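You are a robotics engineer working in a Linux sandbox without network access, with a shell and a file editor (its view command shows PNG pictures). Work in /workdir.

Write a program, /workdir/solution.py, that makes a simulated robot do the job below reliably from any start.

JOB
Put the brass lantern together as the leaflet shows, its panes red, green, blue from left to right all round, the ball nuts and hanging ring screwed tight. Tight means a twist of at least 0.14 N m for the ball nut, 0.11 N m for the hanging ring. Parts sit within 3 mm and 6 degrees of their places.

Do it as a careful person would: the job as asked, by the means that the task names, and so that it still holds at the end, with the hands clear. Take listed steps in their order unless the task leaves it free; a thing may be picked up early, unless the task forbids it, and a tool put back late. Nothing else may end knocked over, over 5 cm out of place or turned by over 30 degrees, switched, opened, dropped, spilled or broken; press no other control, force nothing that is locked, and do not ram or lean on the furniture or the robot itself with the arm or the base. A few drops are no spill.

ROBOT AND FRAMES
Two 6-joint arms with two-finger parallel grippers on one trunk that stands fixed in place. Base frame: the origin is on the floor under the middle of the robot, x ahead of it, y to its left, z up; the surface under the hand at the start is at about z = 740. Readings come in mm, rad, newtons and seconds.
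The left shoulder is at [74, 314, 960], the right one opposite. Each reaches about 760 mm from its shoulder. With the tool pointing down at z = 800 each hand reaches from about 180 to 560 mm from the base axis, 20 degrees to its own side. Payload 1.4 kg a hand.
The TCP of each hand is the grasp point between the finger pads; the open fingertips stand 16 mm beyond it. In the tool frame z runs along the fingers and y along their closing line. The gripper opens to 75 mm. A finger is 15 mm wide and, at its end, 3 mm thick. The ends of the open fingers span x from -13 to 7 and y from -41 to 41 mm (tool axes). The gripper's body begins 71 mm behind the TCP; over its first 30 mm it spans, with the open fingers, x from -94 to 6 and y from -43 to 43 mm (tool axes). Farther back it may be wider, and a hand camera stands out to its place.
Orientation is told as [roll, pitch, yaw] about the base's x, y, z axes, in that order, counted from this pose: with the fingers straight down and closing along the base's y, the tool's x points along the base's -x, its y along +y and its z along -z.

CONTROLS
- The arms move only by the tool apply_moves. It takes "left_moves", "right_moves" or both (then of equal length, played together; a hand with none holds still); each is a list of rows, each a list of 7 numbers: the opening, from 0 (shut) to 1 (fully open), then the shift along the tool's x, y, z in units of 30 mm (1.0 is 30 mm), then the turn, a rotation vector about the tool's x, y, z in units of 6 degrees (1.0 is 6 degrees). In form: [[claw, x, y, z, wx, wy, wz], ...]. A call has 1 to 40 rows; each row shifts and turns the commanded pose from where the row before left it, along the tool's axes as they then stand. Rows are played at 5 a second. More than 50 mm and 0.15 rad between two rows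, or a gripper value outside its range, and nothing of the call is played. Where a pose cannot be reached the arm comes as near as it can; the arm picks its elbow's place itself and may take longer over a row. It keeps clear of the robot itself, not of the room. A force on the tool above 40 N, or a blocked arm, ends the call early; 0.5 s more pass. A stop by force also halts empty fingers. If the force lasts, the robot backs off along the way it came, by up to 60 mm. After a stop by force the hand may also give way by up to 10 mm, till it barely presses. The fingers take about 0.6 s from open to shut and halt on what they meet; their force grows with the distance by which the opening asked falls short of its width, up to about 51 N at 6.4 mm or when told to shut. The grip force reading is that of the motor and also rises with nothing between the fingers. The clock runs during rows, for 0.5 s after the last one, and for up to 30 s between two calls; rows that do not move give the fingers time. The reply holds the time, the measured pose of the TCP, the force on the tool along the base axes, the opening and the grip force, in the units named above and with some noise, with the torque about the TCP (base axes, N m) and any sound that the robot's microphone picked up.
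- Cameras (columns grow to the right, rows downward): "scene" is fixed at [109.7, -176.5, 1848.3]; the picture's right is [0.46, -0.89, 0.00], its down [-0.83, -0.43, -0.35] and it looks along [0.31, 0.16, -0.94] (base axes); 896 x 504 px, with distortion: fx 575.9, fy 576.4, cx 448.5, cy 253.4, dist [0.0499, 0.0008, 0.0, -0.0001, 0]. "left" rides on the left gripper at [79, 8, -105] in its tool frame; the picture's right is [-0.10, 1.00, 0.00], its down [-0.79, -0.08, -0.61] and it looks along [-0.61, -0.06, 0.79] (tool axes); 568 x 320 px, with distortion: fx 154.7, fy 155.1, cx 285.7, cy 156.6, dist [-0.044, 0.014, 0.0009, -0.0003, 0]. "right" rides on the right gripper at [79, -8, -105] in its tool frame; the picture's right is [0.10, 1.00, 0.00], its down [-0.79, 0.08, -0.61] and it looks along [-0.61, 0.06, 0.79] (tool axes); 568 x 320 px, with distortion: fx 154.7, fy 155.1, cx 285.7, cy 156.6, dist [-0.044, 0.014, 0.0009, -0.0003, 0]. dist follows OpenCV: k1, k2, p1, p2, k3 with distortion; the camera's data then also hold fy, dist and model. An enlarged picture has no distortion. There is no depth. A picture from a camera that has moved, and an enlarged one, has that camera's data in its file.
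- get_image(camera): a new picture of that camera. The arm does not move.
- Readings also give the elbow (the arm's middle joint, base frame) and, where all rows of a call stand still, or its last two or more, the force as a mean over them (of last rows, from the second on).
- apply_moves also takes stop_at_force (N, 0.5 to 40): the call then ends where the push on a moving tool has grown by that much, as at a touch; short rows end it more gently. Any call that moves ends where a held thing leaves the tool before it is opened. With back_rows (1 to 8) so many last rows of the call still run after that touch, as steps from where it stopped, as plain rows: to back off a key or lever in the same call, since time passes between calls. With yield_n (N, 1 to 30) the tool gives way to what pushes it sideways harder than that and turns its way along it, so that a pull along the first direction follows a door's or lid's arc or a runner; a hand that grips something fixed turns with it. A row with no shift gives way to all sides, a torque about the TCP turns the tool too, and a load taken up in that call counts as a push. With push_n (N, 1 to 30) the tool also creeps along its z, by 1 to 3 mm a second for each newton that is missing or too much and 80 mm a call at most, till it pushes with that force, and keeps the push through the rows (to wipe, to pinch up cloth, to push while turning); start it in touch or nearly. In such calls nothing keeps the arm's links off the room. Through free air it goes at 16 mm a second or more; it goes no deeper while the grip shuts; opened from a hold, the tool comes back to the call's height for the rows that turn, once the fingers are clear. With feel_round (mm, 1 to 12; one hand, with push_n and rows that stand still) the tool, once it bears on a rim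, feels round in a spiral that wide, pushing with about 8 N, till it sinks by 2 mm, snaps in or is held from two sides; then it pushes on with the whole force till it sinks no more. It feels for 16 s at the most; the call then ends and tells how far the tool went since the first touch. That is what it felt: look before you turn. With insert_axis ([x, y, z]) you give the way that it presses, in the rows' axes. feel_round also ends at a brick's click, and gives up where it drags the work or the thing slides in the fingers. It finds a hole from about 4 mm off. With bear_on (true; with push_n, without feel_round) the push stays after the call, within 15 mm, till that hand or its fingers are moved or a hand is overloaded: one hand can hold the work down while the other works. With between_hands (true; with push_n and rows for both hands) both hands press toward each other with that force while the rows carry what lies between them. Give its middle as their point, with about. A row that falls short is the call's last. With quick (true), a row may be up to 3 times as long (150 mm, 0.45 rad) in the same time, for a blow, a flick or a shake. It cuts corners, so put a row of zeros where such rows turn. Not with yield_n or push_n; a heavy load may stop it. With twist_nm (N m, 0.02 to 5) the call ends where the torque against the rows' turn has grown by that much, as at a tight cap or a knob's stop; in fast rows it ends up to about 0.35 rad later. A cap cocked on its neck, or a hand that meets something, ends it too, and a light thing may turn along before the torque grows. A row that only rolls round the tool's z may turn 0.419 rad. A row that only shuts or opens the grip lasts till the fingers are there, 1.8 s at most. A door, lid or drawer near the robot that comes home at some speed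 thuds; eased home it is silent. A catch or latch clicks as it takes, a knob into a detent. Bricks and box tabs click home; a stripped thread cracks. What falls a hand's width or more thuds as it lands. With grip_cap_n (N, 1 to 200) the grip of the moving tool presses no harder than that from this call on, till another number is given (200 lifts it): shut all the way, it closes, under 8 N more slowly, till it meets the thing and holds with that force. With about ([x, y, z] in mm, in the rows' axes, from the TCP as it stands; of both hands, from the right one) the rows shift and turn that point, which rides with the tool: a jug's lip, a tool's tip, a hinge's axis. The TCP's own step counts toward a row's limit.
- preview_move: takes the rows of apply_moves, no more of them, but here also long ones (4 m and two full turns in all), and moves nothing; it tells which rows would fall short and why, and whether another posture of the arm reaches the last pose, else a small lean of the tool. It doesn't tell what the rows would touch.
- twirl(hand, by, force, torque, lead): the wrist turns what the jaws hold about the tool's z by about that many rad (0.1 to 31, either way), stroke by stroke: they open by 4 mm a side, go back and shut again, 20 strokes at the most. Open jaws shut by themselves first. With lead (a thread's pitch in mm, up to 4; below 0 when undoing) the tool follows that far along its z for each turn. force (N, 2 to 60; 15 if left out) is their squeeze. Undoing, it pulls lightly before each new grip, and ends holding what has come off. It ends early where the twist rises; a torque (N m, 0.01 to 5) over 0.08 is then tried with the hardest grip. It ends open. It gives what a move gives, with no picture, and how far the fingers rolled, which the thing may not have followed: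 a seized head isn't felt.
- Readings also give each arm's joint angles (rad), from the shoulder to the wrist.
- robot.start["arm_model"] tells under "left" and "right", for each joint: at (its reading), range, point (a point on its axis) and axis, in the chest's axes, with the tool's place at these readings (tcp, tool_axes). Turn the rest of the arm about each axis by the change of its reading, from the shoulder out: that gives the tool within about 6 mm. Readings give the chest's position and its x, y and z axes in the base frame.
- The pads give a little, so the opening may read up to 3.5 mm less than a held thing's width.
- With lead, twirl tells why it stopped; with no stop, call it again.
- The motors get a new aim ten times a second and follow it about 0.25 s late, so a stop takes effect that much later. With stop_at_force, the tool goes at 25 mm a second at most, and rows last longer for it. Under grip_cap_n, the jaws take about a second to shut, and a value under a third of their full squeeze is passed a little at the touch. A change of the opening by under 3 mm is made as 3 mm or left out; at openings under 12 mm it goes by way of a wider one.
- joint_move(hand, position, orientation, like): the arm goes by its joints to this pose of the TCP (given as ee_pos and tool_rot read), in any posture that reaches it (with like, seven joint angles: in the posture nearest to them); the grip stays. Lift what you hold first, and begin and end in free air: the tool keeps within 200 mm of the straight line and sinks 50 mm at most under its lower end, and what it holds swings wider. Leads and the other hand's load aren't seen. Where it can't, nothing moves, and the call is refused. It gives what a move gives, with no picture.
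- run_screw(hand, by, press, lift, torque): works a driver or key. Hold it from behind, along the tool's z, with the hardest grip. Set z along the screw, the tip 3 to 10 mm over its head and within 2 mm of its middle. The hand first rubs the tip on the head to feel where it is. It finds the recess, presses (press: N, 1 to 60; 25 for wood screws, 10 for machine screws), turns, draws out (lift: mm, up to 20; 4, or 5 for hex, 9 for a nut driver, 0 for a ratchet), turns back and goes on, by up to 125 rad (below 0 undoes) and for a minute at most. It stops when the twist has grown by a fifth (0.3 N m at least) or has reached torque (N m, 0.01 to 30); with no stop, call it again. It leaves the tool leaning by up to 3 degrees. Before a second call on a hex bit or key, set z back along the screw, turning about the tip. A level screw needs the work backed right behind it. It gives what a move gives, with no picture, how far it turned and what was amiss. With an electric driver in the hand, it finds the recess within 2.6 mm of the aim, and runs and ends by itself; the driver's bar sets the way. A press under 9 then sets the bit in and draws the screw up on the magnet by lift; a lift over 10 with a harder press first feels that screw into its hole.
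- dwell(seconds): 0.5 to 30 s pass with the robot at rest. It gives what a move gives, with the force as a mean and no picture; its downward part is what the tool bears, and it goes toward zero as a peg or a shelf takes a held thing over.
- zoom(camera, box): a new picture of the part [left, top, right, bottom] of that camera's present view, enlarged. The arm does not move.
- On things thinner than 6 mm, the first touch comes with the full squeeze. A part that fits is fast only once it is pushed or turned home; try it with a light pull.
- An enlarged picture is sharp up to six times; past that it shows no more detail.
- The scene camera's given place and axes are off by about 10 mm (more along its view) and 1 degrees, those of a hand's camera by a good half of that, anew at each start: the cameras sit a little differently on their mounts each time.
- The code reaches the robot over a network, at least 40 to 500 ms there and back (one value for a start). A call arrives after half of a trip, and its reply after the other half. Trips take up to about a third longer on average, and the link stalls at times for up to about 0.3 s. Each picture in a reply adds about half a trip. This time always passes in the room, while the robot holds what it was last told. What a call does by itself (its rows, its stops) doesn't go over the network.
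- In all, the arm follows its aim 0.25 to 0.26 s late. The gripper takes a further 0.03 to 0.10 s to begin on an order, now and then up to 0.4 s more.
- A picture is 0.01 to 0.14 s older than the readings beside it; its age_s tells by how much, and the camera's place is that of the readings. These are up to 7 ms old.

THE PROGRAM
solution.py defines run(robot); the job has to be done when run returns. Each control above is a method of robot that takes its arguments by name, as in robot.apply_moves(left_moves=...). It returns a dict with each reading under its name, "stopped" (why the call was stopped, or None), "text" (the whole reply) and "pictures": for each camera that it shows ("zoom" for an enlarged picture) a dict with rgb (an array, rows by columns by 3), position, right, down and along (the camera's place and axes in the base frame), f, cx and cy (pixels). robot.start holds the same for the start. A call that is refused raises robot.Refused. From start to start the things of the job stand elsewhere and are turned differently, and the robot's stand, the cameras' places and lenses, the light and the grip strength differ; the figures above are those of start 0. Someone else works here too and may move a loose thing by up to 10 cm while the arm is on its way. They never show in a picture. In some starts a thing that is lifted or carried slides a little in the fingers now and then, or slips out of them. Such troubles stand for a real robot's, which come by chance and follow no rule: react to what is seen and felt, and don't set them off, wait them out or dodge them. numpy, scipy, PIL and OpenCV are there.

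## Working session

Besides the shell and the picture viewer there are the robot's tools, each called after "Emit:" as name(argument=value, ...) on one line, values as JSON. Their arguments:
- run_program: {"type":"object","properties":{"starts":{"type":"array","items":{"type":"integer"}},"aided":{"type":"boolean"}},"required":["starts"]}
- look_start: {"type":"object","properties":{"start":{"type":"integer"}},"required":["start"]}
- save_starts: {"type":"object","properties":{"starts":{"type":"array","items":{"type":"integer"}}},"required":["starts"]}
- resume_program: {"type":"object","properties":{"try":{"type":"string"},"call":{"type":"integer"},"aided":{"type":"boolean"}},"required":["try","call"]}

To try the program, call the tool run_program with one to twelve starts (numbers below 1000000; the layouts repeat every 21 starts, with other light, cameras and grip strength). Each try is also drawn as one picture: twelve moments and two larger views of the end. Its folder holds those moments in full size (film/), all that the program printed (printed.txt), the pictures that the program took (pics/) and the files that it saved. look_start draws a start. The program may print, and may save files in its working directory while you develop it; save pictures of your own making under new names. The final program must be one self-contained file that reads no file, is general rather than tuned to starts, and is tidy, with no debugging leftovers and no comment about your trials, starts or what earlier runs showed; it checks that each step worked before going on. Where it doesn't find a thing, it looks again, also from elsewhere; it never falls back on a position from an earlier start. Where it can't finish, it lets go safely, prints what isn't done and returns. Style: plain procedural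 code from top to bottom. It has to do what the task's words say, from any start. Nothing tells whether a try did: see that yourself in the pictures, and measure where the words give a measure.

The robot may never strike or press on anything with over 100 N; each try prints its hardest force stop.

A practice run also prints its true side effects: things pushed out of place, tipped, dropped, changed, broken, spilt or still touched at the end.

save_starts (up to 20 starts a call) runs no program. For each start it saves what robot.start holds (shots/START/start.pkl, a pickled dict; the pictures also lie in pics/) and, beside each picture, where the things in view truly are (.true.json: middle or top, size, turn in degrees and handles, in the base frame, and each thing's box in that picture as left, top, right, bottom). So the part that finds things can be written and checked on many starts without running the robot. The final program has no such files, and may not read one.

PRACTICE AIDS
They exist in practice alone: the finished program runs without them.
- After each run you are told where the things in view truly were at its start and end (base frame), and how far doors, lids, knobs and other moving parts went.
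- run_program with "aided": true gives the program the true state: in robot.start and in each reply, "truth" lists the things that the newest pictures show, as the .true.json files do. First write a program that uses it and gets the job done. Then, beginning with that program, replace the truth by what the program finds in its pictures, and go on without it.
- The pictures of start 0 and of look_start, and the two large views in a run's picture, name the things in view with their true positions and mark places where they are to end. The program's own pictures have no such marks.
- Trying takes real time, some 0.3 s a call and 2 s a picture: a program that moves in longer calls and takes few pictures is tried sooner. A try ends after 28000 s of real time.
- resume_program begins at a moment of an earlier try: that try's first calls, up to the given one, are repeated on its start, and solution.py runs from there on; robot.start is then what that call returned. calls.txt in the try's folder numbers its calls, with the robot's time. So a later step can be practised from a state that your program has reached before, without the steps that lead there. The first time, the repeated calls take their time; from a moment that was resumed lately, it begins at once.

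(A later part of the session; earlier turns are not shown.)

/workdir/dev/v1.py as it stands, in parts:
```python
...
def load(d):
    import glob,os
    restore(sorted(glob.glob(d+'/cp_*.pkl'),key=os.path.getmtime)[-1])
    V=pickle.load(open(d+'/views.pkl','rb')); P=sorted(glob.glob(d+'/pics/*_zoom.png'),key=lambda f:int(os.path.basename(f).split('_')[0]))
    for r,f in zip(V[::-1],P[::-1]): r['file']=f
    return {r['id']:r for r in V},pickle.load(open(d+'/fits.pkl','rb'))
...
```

```bash
cd /workdir; cat dev/src/80_build.py dev/src/90_main.py; cat dev/log.py dev/e10.py dev/dog.py dev/tools.py dev/mk.sh dev/ed.py
```

```text
# ---------------------------------------------------------------- setting the parts in

# How far over its seat a part first meets what guides it, how far down it then goes,
# and how far from its axis the guiding happens.
ENTRY = {'cup': (6, 0, 0), 'candle': (21, 0, 0), 'pane': (112, 0, 26), 'crown': (17, 0, 63),
         'dome': (8, 0, 40), 'nut': (9, 6, 0), 'ring': (9, 6, 0)}


def watch(hand, target, facing=None):
    """Brings this hand's camera to where it sees the target from the side, clear of where the other hand will go."""
    worker = tool_pose(other(hand))
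    side = unit((shoulder(hand)[:3, 3] - target) * (1, 1, 0))
    if facing is not None:
        side = unit(side + np.copysign(1.2, side @ facing) * facing)
    swept = [drum(108, -200, -40, shift(z=-drop) @ worker) for drop in (0, 120)]
    return any(take_viewpoint(hand, target, distance, side + 0.45 * Z, spread, margin=15, keep_off=swept)
               for distance, spread in ((240, 0.3), (330, 0.6)))


def measure(hand, part, pose, target, turn=3 * DEG):
    """What is built so far and the part, fitted to what both cameras show round the target."""
    kind, frame = part['kind'], job['frame']
    views = [snap(eye, target, max(SIZE[kind] + 20, 50)) for eye in (hand, other(hand))]
    model = moved(MODELS['dome'], parts_of('dome')[0]['seat']) if kind == 'ring' else lantern()
    base = body(model, frame['pose'], at(target), 2.0, (2.0 if kind == 'ring' else 0.5) * DEG)
    found = loose_body(kind, pose, 3.0, turn)
    fit(views, [base, found], (8, 6, 4, 3, 2, 1.4, 1, 1), [0.01, 1.5])
    if found['scores'][1] < 0.45 < base['score']:
        rival = search_near(views, part, pose, base)
        found = rival if rival['score'] > found['score'] + 0.06 else found
    if kind != 'ring' and base['score'] > 0.5:
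        frame['pose'] = on_table(*base['pose'][:2, 3], heading_of(base['pose'][:3, 0]))
    return base, found


def search_near(views, part, pose, base):
    """The part's fit when it has slid or turned too far for its edges to be caught directly."""
    kind, rivals = part['kind'], []
    pivot, axis = (pose, Z) if kind == 'ring' else (tool_pose(views[0]['hand']), Y)
    for angle in np.array([0, -10, 10, -20, 20]) * DEG:
        turned = pivot @ spin(axis, angle) @ inv(pivot) @ pose
        turned = at(shift_to_edges(views[1], MODELS[kind], turned, 14)) @ turned
        rivals.append(loose_body(kind, turned, 5.0, 5 * DEG))
        fit(views, [dict(base), rivals[-1]], (6, 4, 3, 2, 1.4, 1), [0.01, 1.5])
    return max(rivals, key=lambda rival: rival['score'])


def steer(hand, part, seat, heights):
    """Brings the held part over its seat, down through the heights. Gives the seat's pose as this arm sees it, or None."""
    kind, heights, tries = part['kind'], list(heights), 0
    place = job['frame']['pose'] @ seat
    while tries < 6:
        target = (place @ shift(z=heights[0] + (20 if kind == 'pane' else 0)))[:3, 3]
        base, found = measure(hand, part, held_pose(hand), target)
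        if not holds(hand, part) or min(base['score'], found['scores'][1]) < 0.38:
            return None
        if kind == 'cup':
            found['pose'][:3, :3] = held_pose(hand)[:3, :3]
        if kind != 'cup' or found['scores'][0] > 0.42:
            part['grip'] = inv(found['pose']) @ tool_pose(hand)
        place, tries = base['pose'] @ seat, tries + 1
        error = untwist(inv(base['pose'] @ hover(kind, seat, heights[0])) @ held_pose(hand))
        miss = np.hypot(norm(error[:2]), ENTRY[kind][2] * error[5]) + 12 * norm(error[3:5])
        if len(heights) == 1 and abs(error[2]) < 2.5 and miss < 0.65 + 0.25 * tries:
            return place
        if len(heights) > 1 and miss < 3:
            heights, tries = heights[1:], 0
        gain = np.clip(1.2 - 0.2 * tries, 0.6, 1)
        goal = between(held_pose(hand), base['pose'] @ hover(kind, seat, heights[0]), [gain])[0]
        take_up_slack(hand)
        glide(hand, goal @ part['grip'], pace=0.2)
    return place if len(heights) == 1 and miss < 3.5 else None


def height_over(hand, place):
    return (inv(place) @ held_pose(hand))[2, 3]


def enter(hand, part, place):
    """Dabs the part onto its place, each time a little elsewhere, until it goes in."""
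    entry, end, _ = ENTRY[part['kind']]
    take_up_slack(hand)
    top, down = goal_pose(hand), shift(z=entry - 8 - height_over(hand, place))
    for attempt in range(7):
        aside = spin(Z, 2.4 * attempt) @ shift(0.5 * attempt ** 0.5) @ spin(Z, -2.4 * attempt) @ top
        glide(hand, *[aside, aside][:2 * attempt], down @ aside, pace=0.1)
        if height_over(hand, place) < max(entry - 3.5, end + 1):
            return True
    glide(hand, top)
    return False


def lower(hand, part, place):
    """Lowers a part that has entered, a little at a time. Tells whether it is far enough down to be let go."""
    end = ENTRY[part['kind']][1]
    for _ in range(8):
        height = height_over(hand, place)
        if height < end + 3:
            return True
        step = min(height - end + 1, 40 if height > 45 else 25)
        take_up_slack(hand)
        glide(hand, shift(z=-step) @ goal_pose(hand), pace=0.17)
        if height - height_over(hand, place) < step - 3:
            if height_over(hand, place) < end + (20 if part['kind'] == 'pane' else 5):
                return True
            glide(hand, shift(z=step - height + height_over(hand, place)) @ goal_pose(hand))
    return False


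def rise_to(hand, place, height):
    glide(hand, shift(z=height - height_over(hand, place)) @ goal_pose(hand), pace=0.2)


def bring_over(hand, part, seat):
    """Carries the held part to just above the frame. Gives the best way round for it, or None."""
    kind, seats = part['kind'], seats_like(part['kind'], seat)
    costs = seat_costs(hand, part, seats, part['grip'][None])[0]
    if costs.min() == np.inf:
        costs = seat_costs(hand, part, seats, part['grip'][None], -12)[0]
    seat = seats[costs.argmin()]
    over = job['frame']['pose'] @ hover(kind, seat, STAGES[kind][0])
    park(other(hand))
    if costs.min() == np.inf or not travel(hand, shift(z=4) @ over @ part['grip']):
        return None
    take_up_slack(hand)
    glide(hand, over @ part['grip'], pace=0.15)
    target = over[:3, 3] - Z * STAGES[kind][0] / 4
    return seat if watch(other(hand), target, over[:3, 1] if kind == 'pane' else None) else None


def release(hand, part, seat, place):
    """Lets go of the part and checks it. Takes it again if it lies just beside its seat."""
    kind, tool, believed = part['kind'], goal_pose(hand), held_pose(hand)
    if kind == 'ring':
        seat = seat @ spin(Z, yaw_over(hand, place))
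    let_go(hand, 75 if kind == 'ring' else part['width'] + 12, Z * {'cup': 110, 'candle': 85, 'ring': 8}.get(kind, 35))
    pose = job['frame']['pose'] @ seat
    base, found = measure(hand, part, pose, (pose @ shift(z=HEIGHT[kind] / 2))[:3, 3], 1 * DEG)
    part['pose'], error = found['pose'], untwist(inv(base['pose'] @ seat) @ found['pose'])
    if found['score'] < 0.35:
        return False
    if abs(error[2]) < 3 and abs(error[1]) < 4 and abs(error[0]) < 7 and norm(error[3:5]) < 5 * DEG:
        part['seat'] = seat
    elif kind not in TIGHT and norm(error[:2]) < 10 and norm(error[3:5]) < 12 * DEG:
        tool = at((found['pose'] - believed)[:3, 3]) @ tool
        glide(hand, shift(z=20) @ tool, tool, pace=0.2)
        if not shut_on(hand, part):
            let_go(hand, part['width'] + 12, Z * 60)
    return 'seat' in part


def set_in(hand, part, seat):
    """Sets the held part in. Tells whether it sits; if not, the hand may still hold it."""
    kind, heights = part['kind'], STAGES[part['kind']]
    seat = bring_over(hand, part, seat)
    if seat is None:
        return False
    for _ in range(4):
        place = steer(hand, part, seat, heights)
        if place is None:
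            break
        if enter(hand, part, place) and lower(hand, part, place):
            tight = kind not in TIGHT or screw(hand, part, seat, place)
            if release(hand, part, seat, place):
                if not tight:
                    raise RuntimeError('the %s is on, but did not get tight' % kind)
                return True
        if not still_holds(hand):
            return False
        heights = STAGES[kind][-2 if kind == 'cup' else -1:]
        rise_to(hand, place, heights[0])
    if still_holds(hand):
        rise_to(hand, job['frame']['pose'] @ seat, STAGES[kind][0] + 4)
    return False


def install(part, seat):
    """Picks the part and sets it in, as often as it takes."""
    hand = 'left' if part['kind'] in ('pane', 'nut', 'ring') else 'right'
    for _ in range(8):
        park(other(hand))
        locate(hand, part)
        if pick_for(hand, part, seat) is None:
            stand_up(hand, part)
        for attempt in range(3):
            if still_holds(hand) and holds(hand, part):
                if attempt:
                    follow_frame(other(hand), 2)
                if set_in(hand, part, seat):
                    return
        set_aside(hand)
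    raise RuntimeError('the %s could not be set in' % part['kind'])


# ---------------------------------------------------------------- screwing

# The twist to give, well over what counts as tight, and what the wrist's own friction adds to its reading.
TIGHT = {'nut': 0.25, 'ring': 0.21}
WRIST_DRAG = 0.06


def sweep(hand, place):
    """The yaw about the place's axis at which a stroke can begin, and how far the hand can turn from there."""
    yaws = around(120)
    q = joints_for(hand, place @ screw_grip(yaws, 4))
    order = np.argsort(-SIDE[hand] * q[:, 5])
    run = max(np.split(order, np.flatnonzero(leeway(q[order]) < 0.01)), key=len)[1:]
    return yaws[run[0]], (len(run) - 1) * yaws[1]


def yaw_over(hand, place, near=0.0):
    return near + heading_of((inv(place @ spin(Z, near)) @ tool_pose(hand) @ DOWN)[:3, 0])


def roll(hand, place, start, end, height, **options):
    """Turns the hand about the place's axis from one yaw to the other."""
    count = int(abs(end - start) / 0.33) + 2
    speeds = np.minimum(np.minimum(np.arange(count) + 1, count - np.arange(count)) / 2, 1)
    yaws = start + (end - start) * np.cumsum(speeds) / speeds.sum()
    return play(hand, list(joints_for(hand, place @ screw_grip(yaws, height))), quick=True, **options)


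def twist_felt(hand):
    return job['readings'][hand + '_moment'][2] - WRIST_DRAG


def tighten(hand, kind, place, yaw, last):
    """Turns on in small steps with a hard grip. Gives the greatest twist felt."""
    set_fingers(hand, 0, grip_cap_n=60)
    felt = 0.0
    for step, end in enumerate(np.arange(yaw - 0.05, last, -0.05)[:14]):
        roll(hand, place, end + 0.05, end, -0.5)
        felt = max(felt, twist_felt(hand))
        if felt > TIGHT[kind] or (step > 5 and felt < 0.07):
            break
    return felt


def screw(hand, part, seat, place):
    """Screws the part down stroke by stroke, and tightens it. Tells whether it is tight."""
    kind, height = part['kind'], ENTRY[part['kind']][1]
    first, span = sweep(hand, place)
    stride = min(span - 0.5, PI) if kind == 'ring' else span - 0.4
    set_fingers(hand, 0, grip_cap_n=30)
    for stroke in range(24):
        start = yaw_over(hand, place, first - span / 2)
        free = start < first - stride or roll(hand, place, start, first - stride, height - 1.5, twist_nm=0.1)
        yaw = yaw_over(hand, place, first - span / 2)
        height = max(height - (start - yaw) / (2 * PI), 0)
        if height < 1.5 and (not free or twist_felt(hand) > 0.08):
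            if tighten(hand, kind, place, yaw, first - span) > 0.8 * TIGHT[kind]:
                return True
            yaw = yaw_over(hand, place, first - span / 2)
        set_fingers(hand, 54 if kind == 'ring' else 31)
        again = first if kind == 'nut' else yaw + PI if yaw + PI < first + 0.2 else yaw
        roll(hand, place, yaw, min(again, first), height)
        if stroke % 4 == 0 or height < 1:
            pose = place @ shift(z=height) @ spin(Z, again)
            base, found = measure(hand, part, pose, pose[:3, 3])
            place, offset = base['pose'] @ seat, (inv(base['pose'] @ seat) @ found['pose'])[:3, 3]
            if found['score'] < 0.3 or norm(offset[:2]) > 3:
                return False
            height = max(offset[2], 0)
            settle(hand, place @ screw_grip(min(again, first), height))
        set_fingers(hand, 0, grip_cap_n=30)
        if not holds(hand, part):
            return False
    return False


# ---------------------------------------------------------------- the job

def install_next(kind, seat, colour=None):
    """Sets in the loose part of that kind that is easiest to get at."""
    loose = [part for part in parts_of(kind, colour) if 'seat' not in part]
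    part = min(loose, key=lambda part: norm(middle_of(part) - shoulder('left')[:3, 3]))
    install(part, seat)


def get_ready():
    find_frame()
    follow_frame('left', 7)
    park('left')
    if not sight_frame('right', 7):
        follow_frame('right', 7)
    park('right')
    find_parts([{'kind': kind, 'colour': colour} for kind, colour in PARTS])
    map_room()
    fetch_frame()


def fit_panes():
    """The three panes at the back first, then those in front; seen from outside they run red, green, blue."""
    back = 2 * np.argmax((job['frame']['pose'] @ SIDES[1::2])[:, 0, 0])
    for index, colour in enumerate(('blue', 'red', 'green') * 2):
        install_next('pane', SIDES[(back + index) % 6] @ shift(SLOT, 0, FLOOR) @ spin(Z, PI / 2), colour)


def assemble():
    install_next('cup', shift(z=FLOOR))
    install_next('candle', shift(z=FLOOR + 3))
    fit_panes()
    install_next('crown', shift(z=POST_TOP))
    for stud in STUDS:
        install_next('nut', stud @ shift(z=POST_TOP + 8))
    install_next('dome', shift(z=POST_TOP))
    install_next('ring', within_reach('left', shift(z=POST_TOP + 86)))


def run(robot):
    set_up(robot)
    try:
        get_ready()
        assemble()
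        print('The lantern is put together.')
    except (RuntimeError, robot.Refused) as trouble:
        built = [part['kind'] for part in job['parts'] if 'seat' in part]
        left = [kind for index, (kind, _) in enumerate(PARTS) if [k for k, _ in PARTS[:index]].count(kind) >= built.count(kind)]
        print('Stopped: %s. Not built in: %s.' % (trouble, ', '.join(left) or 'nothing'))
    for hand in SIDE:
        try:
            set_aside(hand)
            park(hand)
        except (RuntimeError, robot.Refused) as trouble:
            print('The %s hand could not be cleared: %s.' % (hand, trouble))

# ---- logging wrappers
DEV['fits'] = []; DEV['lag'] = []; DEV['start'] = int(_os2.getcwd().split('start')[-1].split('_')[0]) if 'start' in _os2.getcwd() else -1
def _wrap(name, after):
    f = globals()[name]
    def g(*a, **k):
        r = f(*a, **k)
        try: after(r, *a, **k)
        except Exception as e: print('log error', name, repr(e))
        return r
    globals()[name] = g
def _n(v): return ' '.join('%.1f' % x for x in v)
def _s(v): return '/'.join('%d' % (100 * x) for x in np.ravel(v))
_fit = fit
def fit(views, bodies, *a, **k):
    before = [{x: b[x] for x in ('pose', 'pivot', 'sigma')} for b in bodies]
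    _fit(views, bodies, *a, **k)
    kinds = [next((n for n, m in MODELS.items() if m['faces'] is b['model']['faces']), 'lantern') for b in bodies]
    DEV['fits'].append(dict(by=_sy._getframe(1).f_code.co_name, ids=[v['id'] for v in views], kinds=kinds, before=before, after=[b['pose'] for b in bodies],
        scores=[b['score'] for b in bodies], each=[b['scores'] for b in bodies], seats=[(p['kind'], p['seat']) for p in job['parts'] if 'seat' in p], args=(a, k)))
_wrap('match', lambda r, *a: DEV.update(match=r))
_wrap('measure', lambda r, *a: DEV.setdefault('ms', []).append((DEV['calls'] - 1, r[0], dict(r[1], pose=r[1]['pose'].copy()), DEV['fits'][-1]['by'] == 'search_near')))
_locate = locate
def locate(h, p):
    c = DEV['calls']; b = middle_of(p); _locate(h, p)
    say('located', p['kind'], _n(middle_of(p)), 't%.0f' % (tilt_of(p['pose']) / DEG), 'off %.0f' % norm(middle_of(p) - b), _s(DEV['match']['scores']), 'SEARCHED' if DEV['calls'] - c > 5 else '')
_wrap('grasp', lambda r, h, p, g, w: say('grasp' if r else 'GRASP FAILED', h[0], p['kind'], 'gap %.1f' % gap(h), _s(DEV['fits'][-1]['scores']), 'nudge', _n(DEV['nudge']), 'fit', _n(six(inv(DEV['fits'][-1]['before'][0]['pose']) @ DEV['fits'][-1]['after'][0])), 'p%.0f' % (180 - tilt_of(tool_pose(h)) / DEG)))
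_wrap('shift_to_edges', lambda r, *a: DEV.update(nudge=r))
_wrap('put_down', lambda r, h, rest: say('put down', r, show(rest)))
_wrap('pull_frame', lambda r, s: say('pulled', s.round(), show(job['frame']['pose'])))
def _ms(seat):
    for c, b, f, s in DEV.pop('ms', []): print('    ', c, _n(six(inv(b['pose'] @ seat) @ f['pose'])), '|', _s(b['scores'] + f['scores']), 'WIDE' if s else '')
def _rel(r, h, p, seat, place): say('SEATED' if r else 'NOT SEATED', p['kind']); _ms(seat)
_wrap('release', _rel)
for _m in ('travel', 'take_viewpoint', 'lift', 'set_in', 'sight_frame', 'glide'):
    _wrap(_m, lambda r, *a, _m=_m, **k: r or say('failed:', _m, a[0], 'from', _sy._getframe(2).f_code.co_name))
_steer = steer
def steer(hand, part, seat, heights):
    g = part['grip']; r = _steer(hand, part, seat, heights)
    say('steer', 'grip change', _n(six(g @ inv(part['grip']))), '' if r is not None else 'FAILED'); _ms(seat)
    return r
_install = install
def install(part, seat):
    DEV['n'] += 1; checkpoint('%d%s' % (DEV['n'], part['kind'])); _install(part, seat); save_views()
_height_over = height_over; DEV['hs'] = []
def height_over(hand, place):
    h = _height_over(hand, place); e = six(inv(place) @ held_pose(hand)).round(1)
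    if not DEV['hs'] or DEV['hs'][-1][0] != DEV['calls']: DEV['hs'].append((DEV['calls'], '%.1f(%.1f %.1f F%.0f)' % (h, e[0], e[1], job['readings'][hand + '_wrist_force'][2])))
    return h
def _hs(name):
    def f(r, *a):
        if name == 'lower' or not r: say(name, r, ' '.join(x[1] for x in DEV['hs'])); DEV['hs'].clear()
    return f
_wrap('enter', _hs('enter')); _wrap('lower', _hs('lower'))
_wrap('tighten', lambda r, h, *a: say('tighten %.2f' % r, ' '.join(DEV.pop('tw', []))))
def _sc(r, h, p, seat, place): say('screw', r, ' '.join(DEV.pop('tw', []))); _ms(seat)
_wrap('screw', _sc)
_wrap('roll', lambda r, h, p, a, b, z, **k: b < a and DEV.setdefault('tw', []).append(('%.1f/' % z if z != -0.5 else '') + '%d%s' % (100 * twist_felt(h), '' if r else '!')))
_run = run; _get_ready = get_ready
def get_ready():
    _get_ready()
    for h in SIDE: print(h, _n(np.degrees(arms[h]['errors'][:6])), '|', _n(arms[h]['errors'][6:9]), '|', _n(arms[h]['errors'][12:15]))
def run(robot):
    try: _run(robot)
    finally:
        say('end'); save_views(); print(' ' * 1500 + '.')
import threading as _th, os as _os, signal as _sg, sys as _sys, faulthandler as _fh
_LIMIT=LIMIT
def _bark(*a): raise TimeoutError('watchdog')
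try:
    _sg.signal(_sg.SIGALRM,_bark);_sg.alarm(_LIMIT)
except Exception as _e: print('no alarm',_e)
_fh.dump_traceback_later(_LIMIT+40,exit=True,file=open('hang.txt','w'))

# ================================================================ development only
import pickle as _pk, time as _tm, os as _os2, sys as _sy
np.set_printoptions(precision=2, suppress=True, linewidth=200)
DEV = {'calls': 0, 'views': [], 'truth': {}, 't0': _tm.time(), 'n': 0}
_call = call
def call(control, **a):
    r = _call(control, **a); DEV['calls'] += 1
    if r.get('truth'): DEV['truth'] = r['truth']
    if r.get('stopped') or 'short' in r['text']:
        print('   !', control, r.get('stopped'), [l for l in r['text'].split('\n') if 'short' in l])
    if r.get('sound'): print('   sound', r['sound'])
    for l in r['text'].split('\n'):
        if 'sound' in l or 'heard' in l: print('   ~', l)
    return r
_make_view = make_view
def make_view(hand, picture):
    v = _make_view(hand, picture); v['rgb'] = picture['rgb']; v['id'] = DEV['calls']; v['truth'] = DEV['truth']
    DEV['views'].append({'hand': hand, 'picture': {k: x for k, x in picture.items() if k != 'rgb'}, 'id': v['id'], 'truth': DEV['truth'], 'errors': {h: arms[h]['errors'].copy() for h in SIDE},
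                         'readings': {k: x for k, x in job['readings'].items() if k not in ('pictures', 'text', 'arm_model', 'truth')}})
    return v
def say(*a): print('[%d %.0fs r%.0f c%.0f]' % (DEV['calls'], job['readings']['t'], _tm.time() - DEV['t0'], _tm.process_time()), *a, flush=True)
def overlay(view, items, scale=1, gamma=.7):
    img = cv2.resize((255 * (view['rgb'][..., ::-1] / 255.) ** gamma).astype(np.uint8), None, fx=scale, fy=scale, interpolation=cv2.INTER_CUBIC)
    if not items: return img
    C = inv(view['camera']); faces = apply(C, np.concatenate([apply(T, m['faces']) for m, T in items] + [view['blinds']]))
    for m, T in items:
        p, _ = outline(m, C @ T, 4 / scale * norm((C @ T)[:3, 3]) / view['lens'][0, 0]); p = p[p[:, 2] > 20]
        u = ((project(view['lens'], p) + .5) * scale - .5).round().astype(int); k = (u >= 0).all(1) & (u < img.shape[1::-1]).all(1)
        k[k] = ~hidden(p[k], faces); img[u[k, 1], u[k, 0]] = (255, 255, 0)
    return img
def sheet(ims, c, path='/tmp/a.png'):
    h = max(i.shape[0] for i in ims); w = max(i.shape[1] for i in ims)
    ims = [np.pad(i, ((0, h - i.shape[0]), (0, w - i.shape[1]), (0, 0))) for i in ims]; ims += [ims[0] * 0] * (-len(ims) % c)
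    cv2.imwrite(path, np.vstack([np.hstack(ims[i:i + c]) for i in range(0, len(ims), c)]))
def checkpoint(name):
    say('checkpoint', name)
    _pk.dump(({k: v for k, v in job.items() if k != 'robot'}, arms, DEV['calls']), open('cp_%s.pkl' % name, 'wb'))
def restore(path, robot=None):
    DEV['dir'] = _os2.path.dirname(path); j, a, n = _pk.load(open(path, 'rb')); job.clear(); job.update(j); arms.update(a); DEV['calls'] = n; job['robot'] = robot
    if robot is not None: print('restored at call', n, 'offset', np.array(robot.start['left_ee_pos']) - job['readings']['left_ee_pos'] if 'left_ee_pos' in robot.start else None)
def save_views(): _pk.dump(DEV['views'], open('views.pkl', 'wb')); _pk.dump(DEV.get('fits'), open('fits.pkl', 'wb')); _pk.dump(DEV.get('lag'), open('lag.pkl', 'wb'))
def replay(rec, errors=None):
    job['readings'] = rec['readings']; DEV['truth'] = rec['truth']; DEV['calls'] = rec['id']
    for h in SIDE: arms[h]['errors'] = (errors or rec['errors'])[h]
    pic = dict(rec['picture'])
    if 'rgb' not in pic: pic['rgb'] = cv2.imread(rec['file'])[..., ::-1]
    v = make_view(rec['hand'], pic); DEV['views'].clear(); return v
def show(T): return '%s tilt %.1f yaw %.1f' % (T[:3, 3].round(1), tilt_of(T) / DEG, heading_of(T[:3, 0]) / DEG)
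def six(T): return untwist(T) / np.r_[1, 1, 1, DEG, DEG, DEG]
NAMES = {'frame': 'lantern frame', 'pane': 'lantern pane', 'cup': 'candle cup', 'candle': 'lantern candle', 'crown': 'crown plate', 'dome': 'lantern dome', 'nut': 'ball nut', 'ring': 'hanging ring'}
def versus(truth, parts=None):
    f = [t for t in truth if t['name'] == NAMES['frame']][0]; F = job['frame']['pose']
    dy = (np.radians(f['yaw']) - heading_of(F[:3, 0]) + PI / 3) % (2 * PI / 3) - PI / 3
    W = shift(*f['centre'][:2]) @ spin(Z, dy) @ shift(-F[0, 3], -F[1, 3]); out = ['frame yaw %.1f' % (dy / DEG)]
    for p in parts or job['parts'][1:]:
        c = apply(W @ pose_of(p), MODELS[p['kind']]['faces'].reshape(-1, 3)); c = (c.min(0) + c.max(0)) / 2
        ts = [t for t in truth if t['name'] == NAMES[p['kind']]]
        if not ts: out.append(p['kind'] + ' ?'); continue
        t = min(ts, key=lambda t: norm(t['centre'] - c))
        out.append('%s%s %s t%.0f/%s' % (p['kind'], p['colour'][0] if p['kind'] == 'pane' else '', (c - t['centre']).round().astype(int).tolist(), tilt_of(pose_of(p)) / DEG, t.get('tilt', '')))
    return '; '.join(out)
#!/bin/bash
# mk.sh LIMIT extra.py : development build
cd /workdir/dev; cat src/*.py tools.py > lib.py
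[ -n "$2" ] && (echo LIMIT=$1; cat dog.py lib.py ${@:2}) > ../solution.py; python3 -m py_compile lib.py ../solution.py
def sub(f,a,b):
    f='/workdir/dev/src/'+{'1':'10_geometry','2':'20_models','3':'30_arm','4':'40_plan','5':'50_vision','6':'60_find','7':'70_grip','8':'80_build','9':'90_main'}[str(f)]+'.py'
    s=open(f).read(); assert s.count(a)==1,(f,a,s.count(a)); open(f,'w').write(s.replace(a,b))
```

View /workdir/start0/pics/000_scene.png

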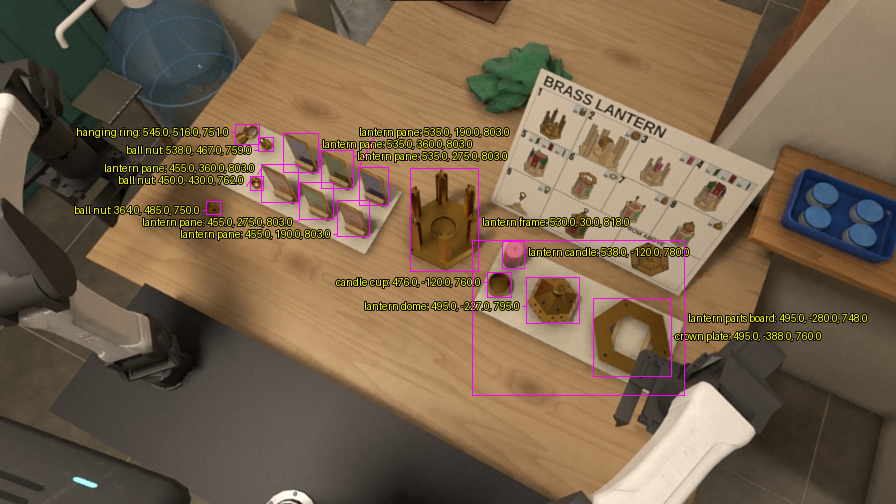

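```bash
cd /workdir; ls runs | tail -12; ls runs/016_start2 | head -30; cat dev/v1.py; python3 - <<'E'
import json,glob
for s in range(20):
    f=glob.glob('shots/%d/pics/*scene*.true.json'%s)
    if not f: print(s,'none');continue
    d=json.load(open(f[0]))
    if isinstance(d,dict): d=d.get('things',d)
    if s==0:
        for t in d: print(t)
    break
E
```

```text
014_start0
014_start2
015_start2
015_start24
016_start2
016_start22
016_start24
016_start28
016_start29
016_start31
016_start35
016_start36
calls.txt
cp_1cup.pkl
cp_2crown.pkl
cp_3dome.pkl
cp_4ring.pkl
film
film.png
fits.pkl
hang.txt
lag.pkl
pics
printed.txt
solution.py
views.pkl
"""v1.py RUNDIR scale cols ids... : overlays of the fits that used these views"""
from lib import *
import pickle,sys
def load(d):
    import glob,os
    restore(sorted(glob.glob(d+'/cp_*.pkl'),key=os.path.getmtime)[-1])
    V=pickle.load(open(d+'/views.pkl','rb')); P=sorted(glob.glob(d+'/pics/*_zoom.png'),key=lambda f:int(os.path.basename(f).split('_')[0]))
    for r,f in zip(V[::-1],P[::-1]): r['file']=f
    return {r['id']:r for r in V},pickle.load(open(d+'/fits.pkl','rb'))
def models(f): return [joined(MODELS['frame'],*[moved(MODELS[k],s) for k,s in f['seats']]) if k=='lantern' else MODELS[k] for k in f['kinds']]
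if __name__=='__main__':
    R,F=load('../runs/'+sys.argv[1]); ims=[]
    for i in sys.argv[4:]:
        raw=i.endswith('r'); i=int(i.rstrip('r')); v=replay(R[i]); f=[f for f in F if i in f['ids']]
        im=overlay(v,[] if raw or not f else list(zip(models(f[-1]),f[-1]['after'])),float(sys.argv[2])); cv2.putText(im,str(i),(5,20),0,.6,(0,255,255),2); ims.append(im)
    sheet(ims,int(sys.argv[3]))
{'name': 'lantern frame', 'centre': [530.0, 30.0, 818.0], 'size': [160.0, 139.0, 157.0], 'yaw': -90.0, 'tilt': 0, 'foot_top_z': [740.0, 897.0], 'box': [410, 168, 478, 271]}
{'name': 'lantern pane', 'centre': [455.0, 360.0, 803.0], 'size': [52.0, 5.0, 110.0], 'yaw': -90.0, 'tilt': 0, 'foot_top_z': [748.0, 858.0], 'box': [261, 164, 298, 202]}
{'name': 'lantern pane', 'centre': [455.0, 275.0, 803.0], 'size': [52.0, 5.0, 110.0], 'yaw': -90.0, 'tilt': 0, 'foot_top_z': [748.0, 858.0], 'box': [299, 182, 333, 219]}
{'name': 'lantern pane', 'centre': [535.0, 360.0, 803.0], 'size': [52.0, 5.0, 110.0], 'yaw': -90.0, 'tilt': 0, 'foot_top_z': [748.0, 858.0], 'box': [283, 133, 318, 172]}
{'name': 'lantern pane', 'centre': [455.0, 190.0, 803.0], 'size': [52.0, 5.0, 110.0], 'yaw': -90.0, 'tilt': 0, 'foot_top_z': [748.0, 858.0], 'box': [337, 200, 369, 236]}
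{'name': 'lantern pane', 'centre': [535.0, 275.0, 803.0], 'size': [52.0, 5.0, 110.0], 'yaw': -90.0, 'tilt': 0, 'foot_top_z': [748.0, 858.0], 'box': [321, 150, 353, 188]}
{'name': 'lantern pane', 'centre': [535.0, 190.0, 803.0], 'size': [52.0, 5.0, 110.0], 'yaw': -90.0, 'tilt': 0, 'foot_top_z': [748.0, 858.0], 'box': [359, 167, 388, 205]}
{'name': 'candle cup', 'centre': [476.0, -120.0, 760.0], 'size': [46.0, 44.0, 24.0], 'yaw': -22.0, 'tilt': 0, 'foot_top_z': [748.0, 772.0], 'box': [487, 272, 511, 297]}
{'name': 'lantern candle', 'centre': [538.0, -120.0, 780.0], 'size': [36.0, 36.0, 64.0], 'yaw': -90.0, 'tilt': 0, 'foot_top_z': [748.0, 812.0], 'box': [502, 241, 524, 268]}
{'name': 'crown plate', 'centre': [495.0, -388.0, 760.0], 'size': [154.0, 133.0, 8.0], 'yaw': -90.0, 'tilt': 0, 'foot_top_z': [756.0, 764.0], 'box': [593, 298, 671, 376]}
{'name': 'lantern dome', 'centre': [495.0, -227.0, 795.0], 'size': [100.0, 87.0, 95.0], 'yaw': -60.0, 'tilt': 0, 'foot_top_z': [748.0, 843.0], 'box': [526, 277, 579, 323]}
{'name': 'ball nut', 'centre': [450.0, 430.0, 762.0], 'size': [22.0, 22.0, 29.0], 'yaw': -90.0, 'tilt': 0, 'foot_top_z': [748.0, 777.0], 'box': [250, 176, 263, 190]}
{'name': 'ball nut', 'centre': [364.0, 485.0, 750.0], 'size': [22.0, 22.0, 29.0], 'yaw': -14.0, 'tilt': 110, 'foot_top_z': [731.0, 769.0], 'box': [206, 201, 220, 214]}
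{'name': 'ball nut', 'centre': [538.0, 467.0, 759.0], 'size': [22.0, 22.0, 29.0], 'yaw': 164.0, 'tilt': 88, 'foot_top_z': [744.0, 774.0], 'box': [258, 137, 273, 151]}
{'name': 'hanging ring', 'centre': [545.0, 516.0, 751.0], 'size': [39.0, 22.0, 52.0], 'yaw': 66.0, 'tilt': 90, 'foot_top_z': [740.0, 762.0], 'box': [235, 124, 259, 144]}
{'name': 'lantern parts board', 'centre': [495.0, -280.0, 748.0], 'size': [380.0, 160.0, 16.0], 'yaw': -90.0, 'tilt': 0, 'foot_top_z': [740.0, 756.0], 'box': [472, 240, 684, 395]}
```

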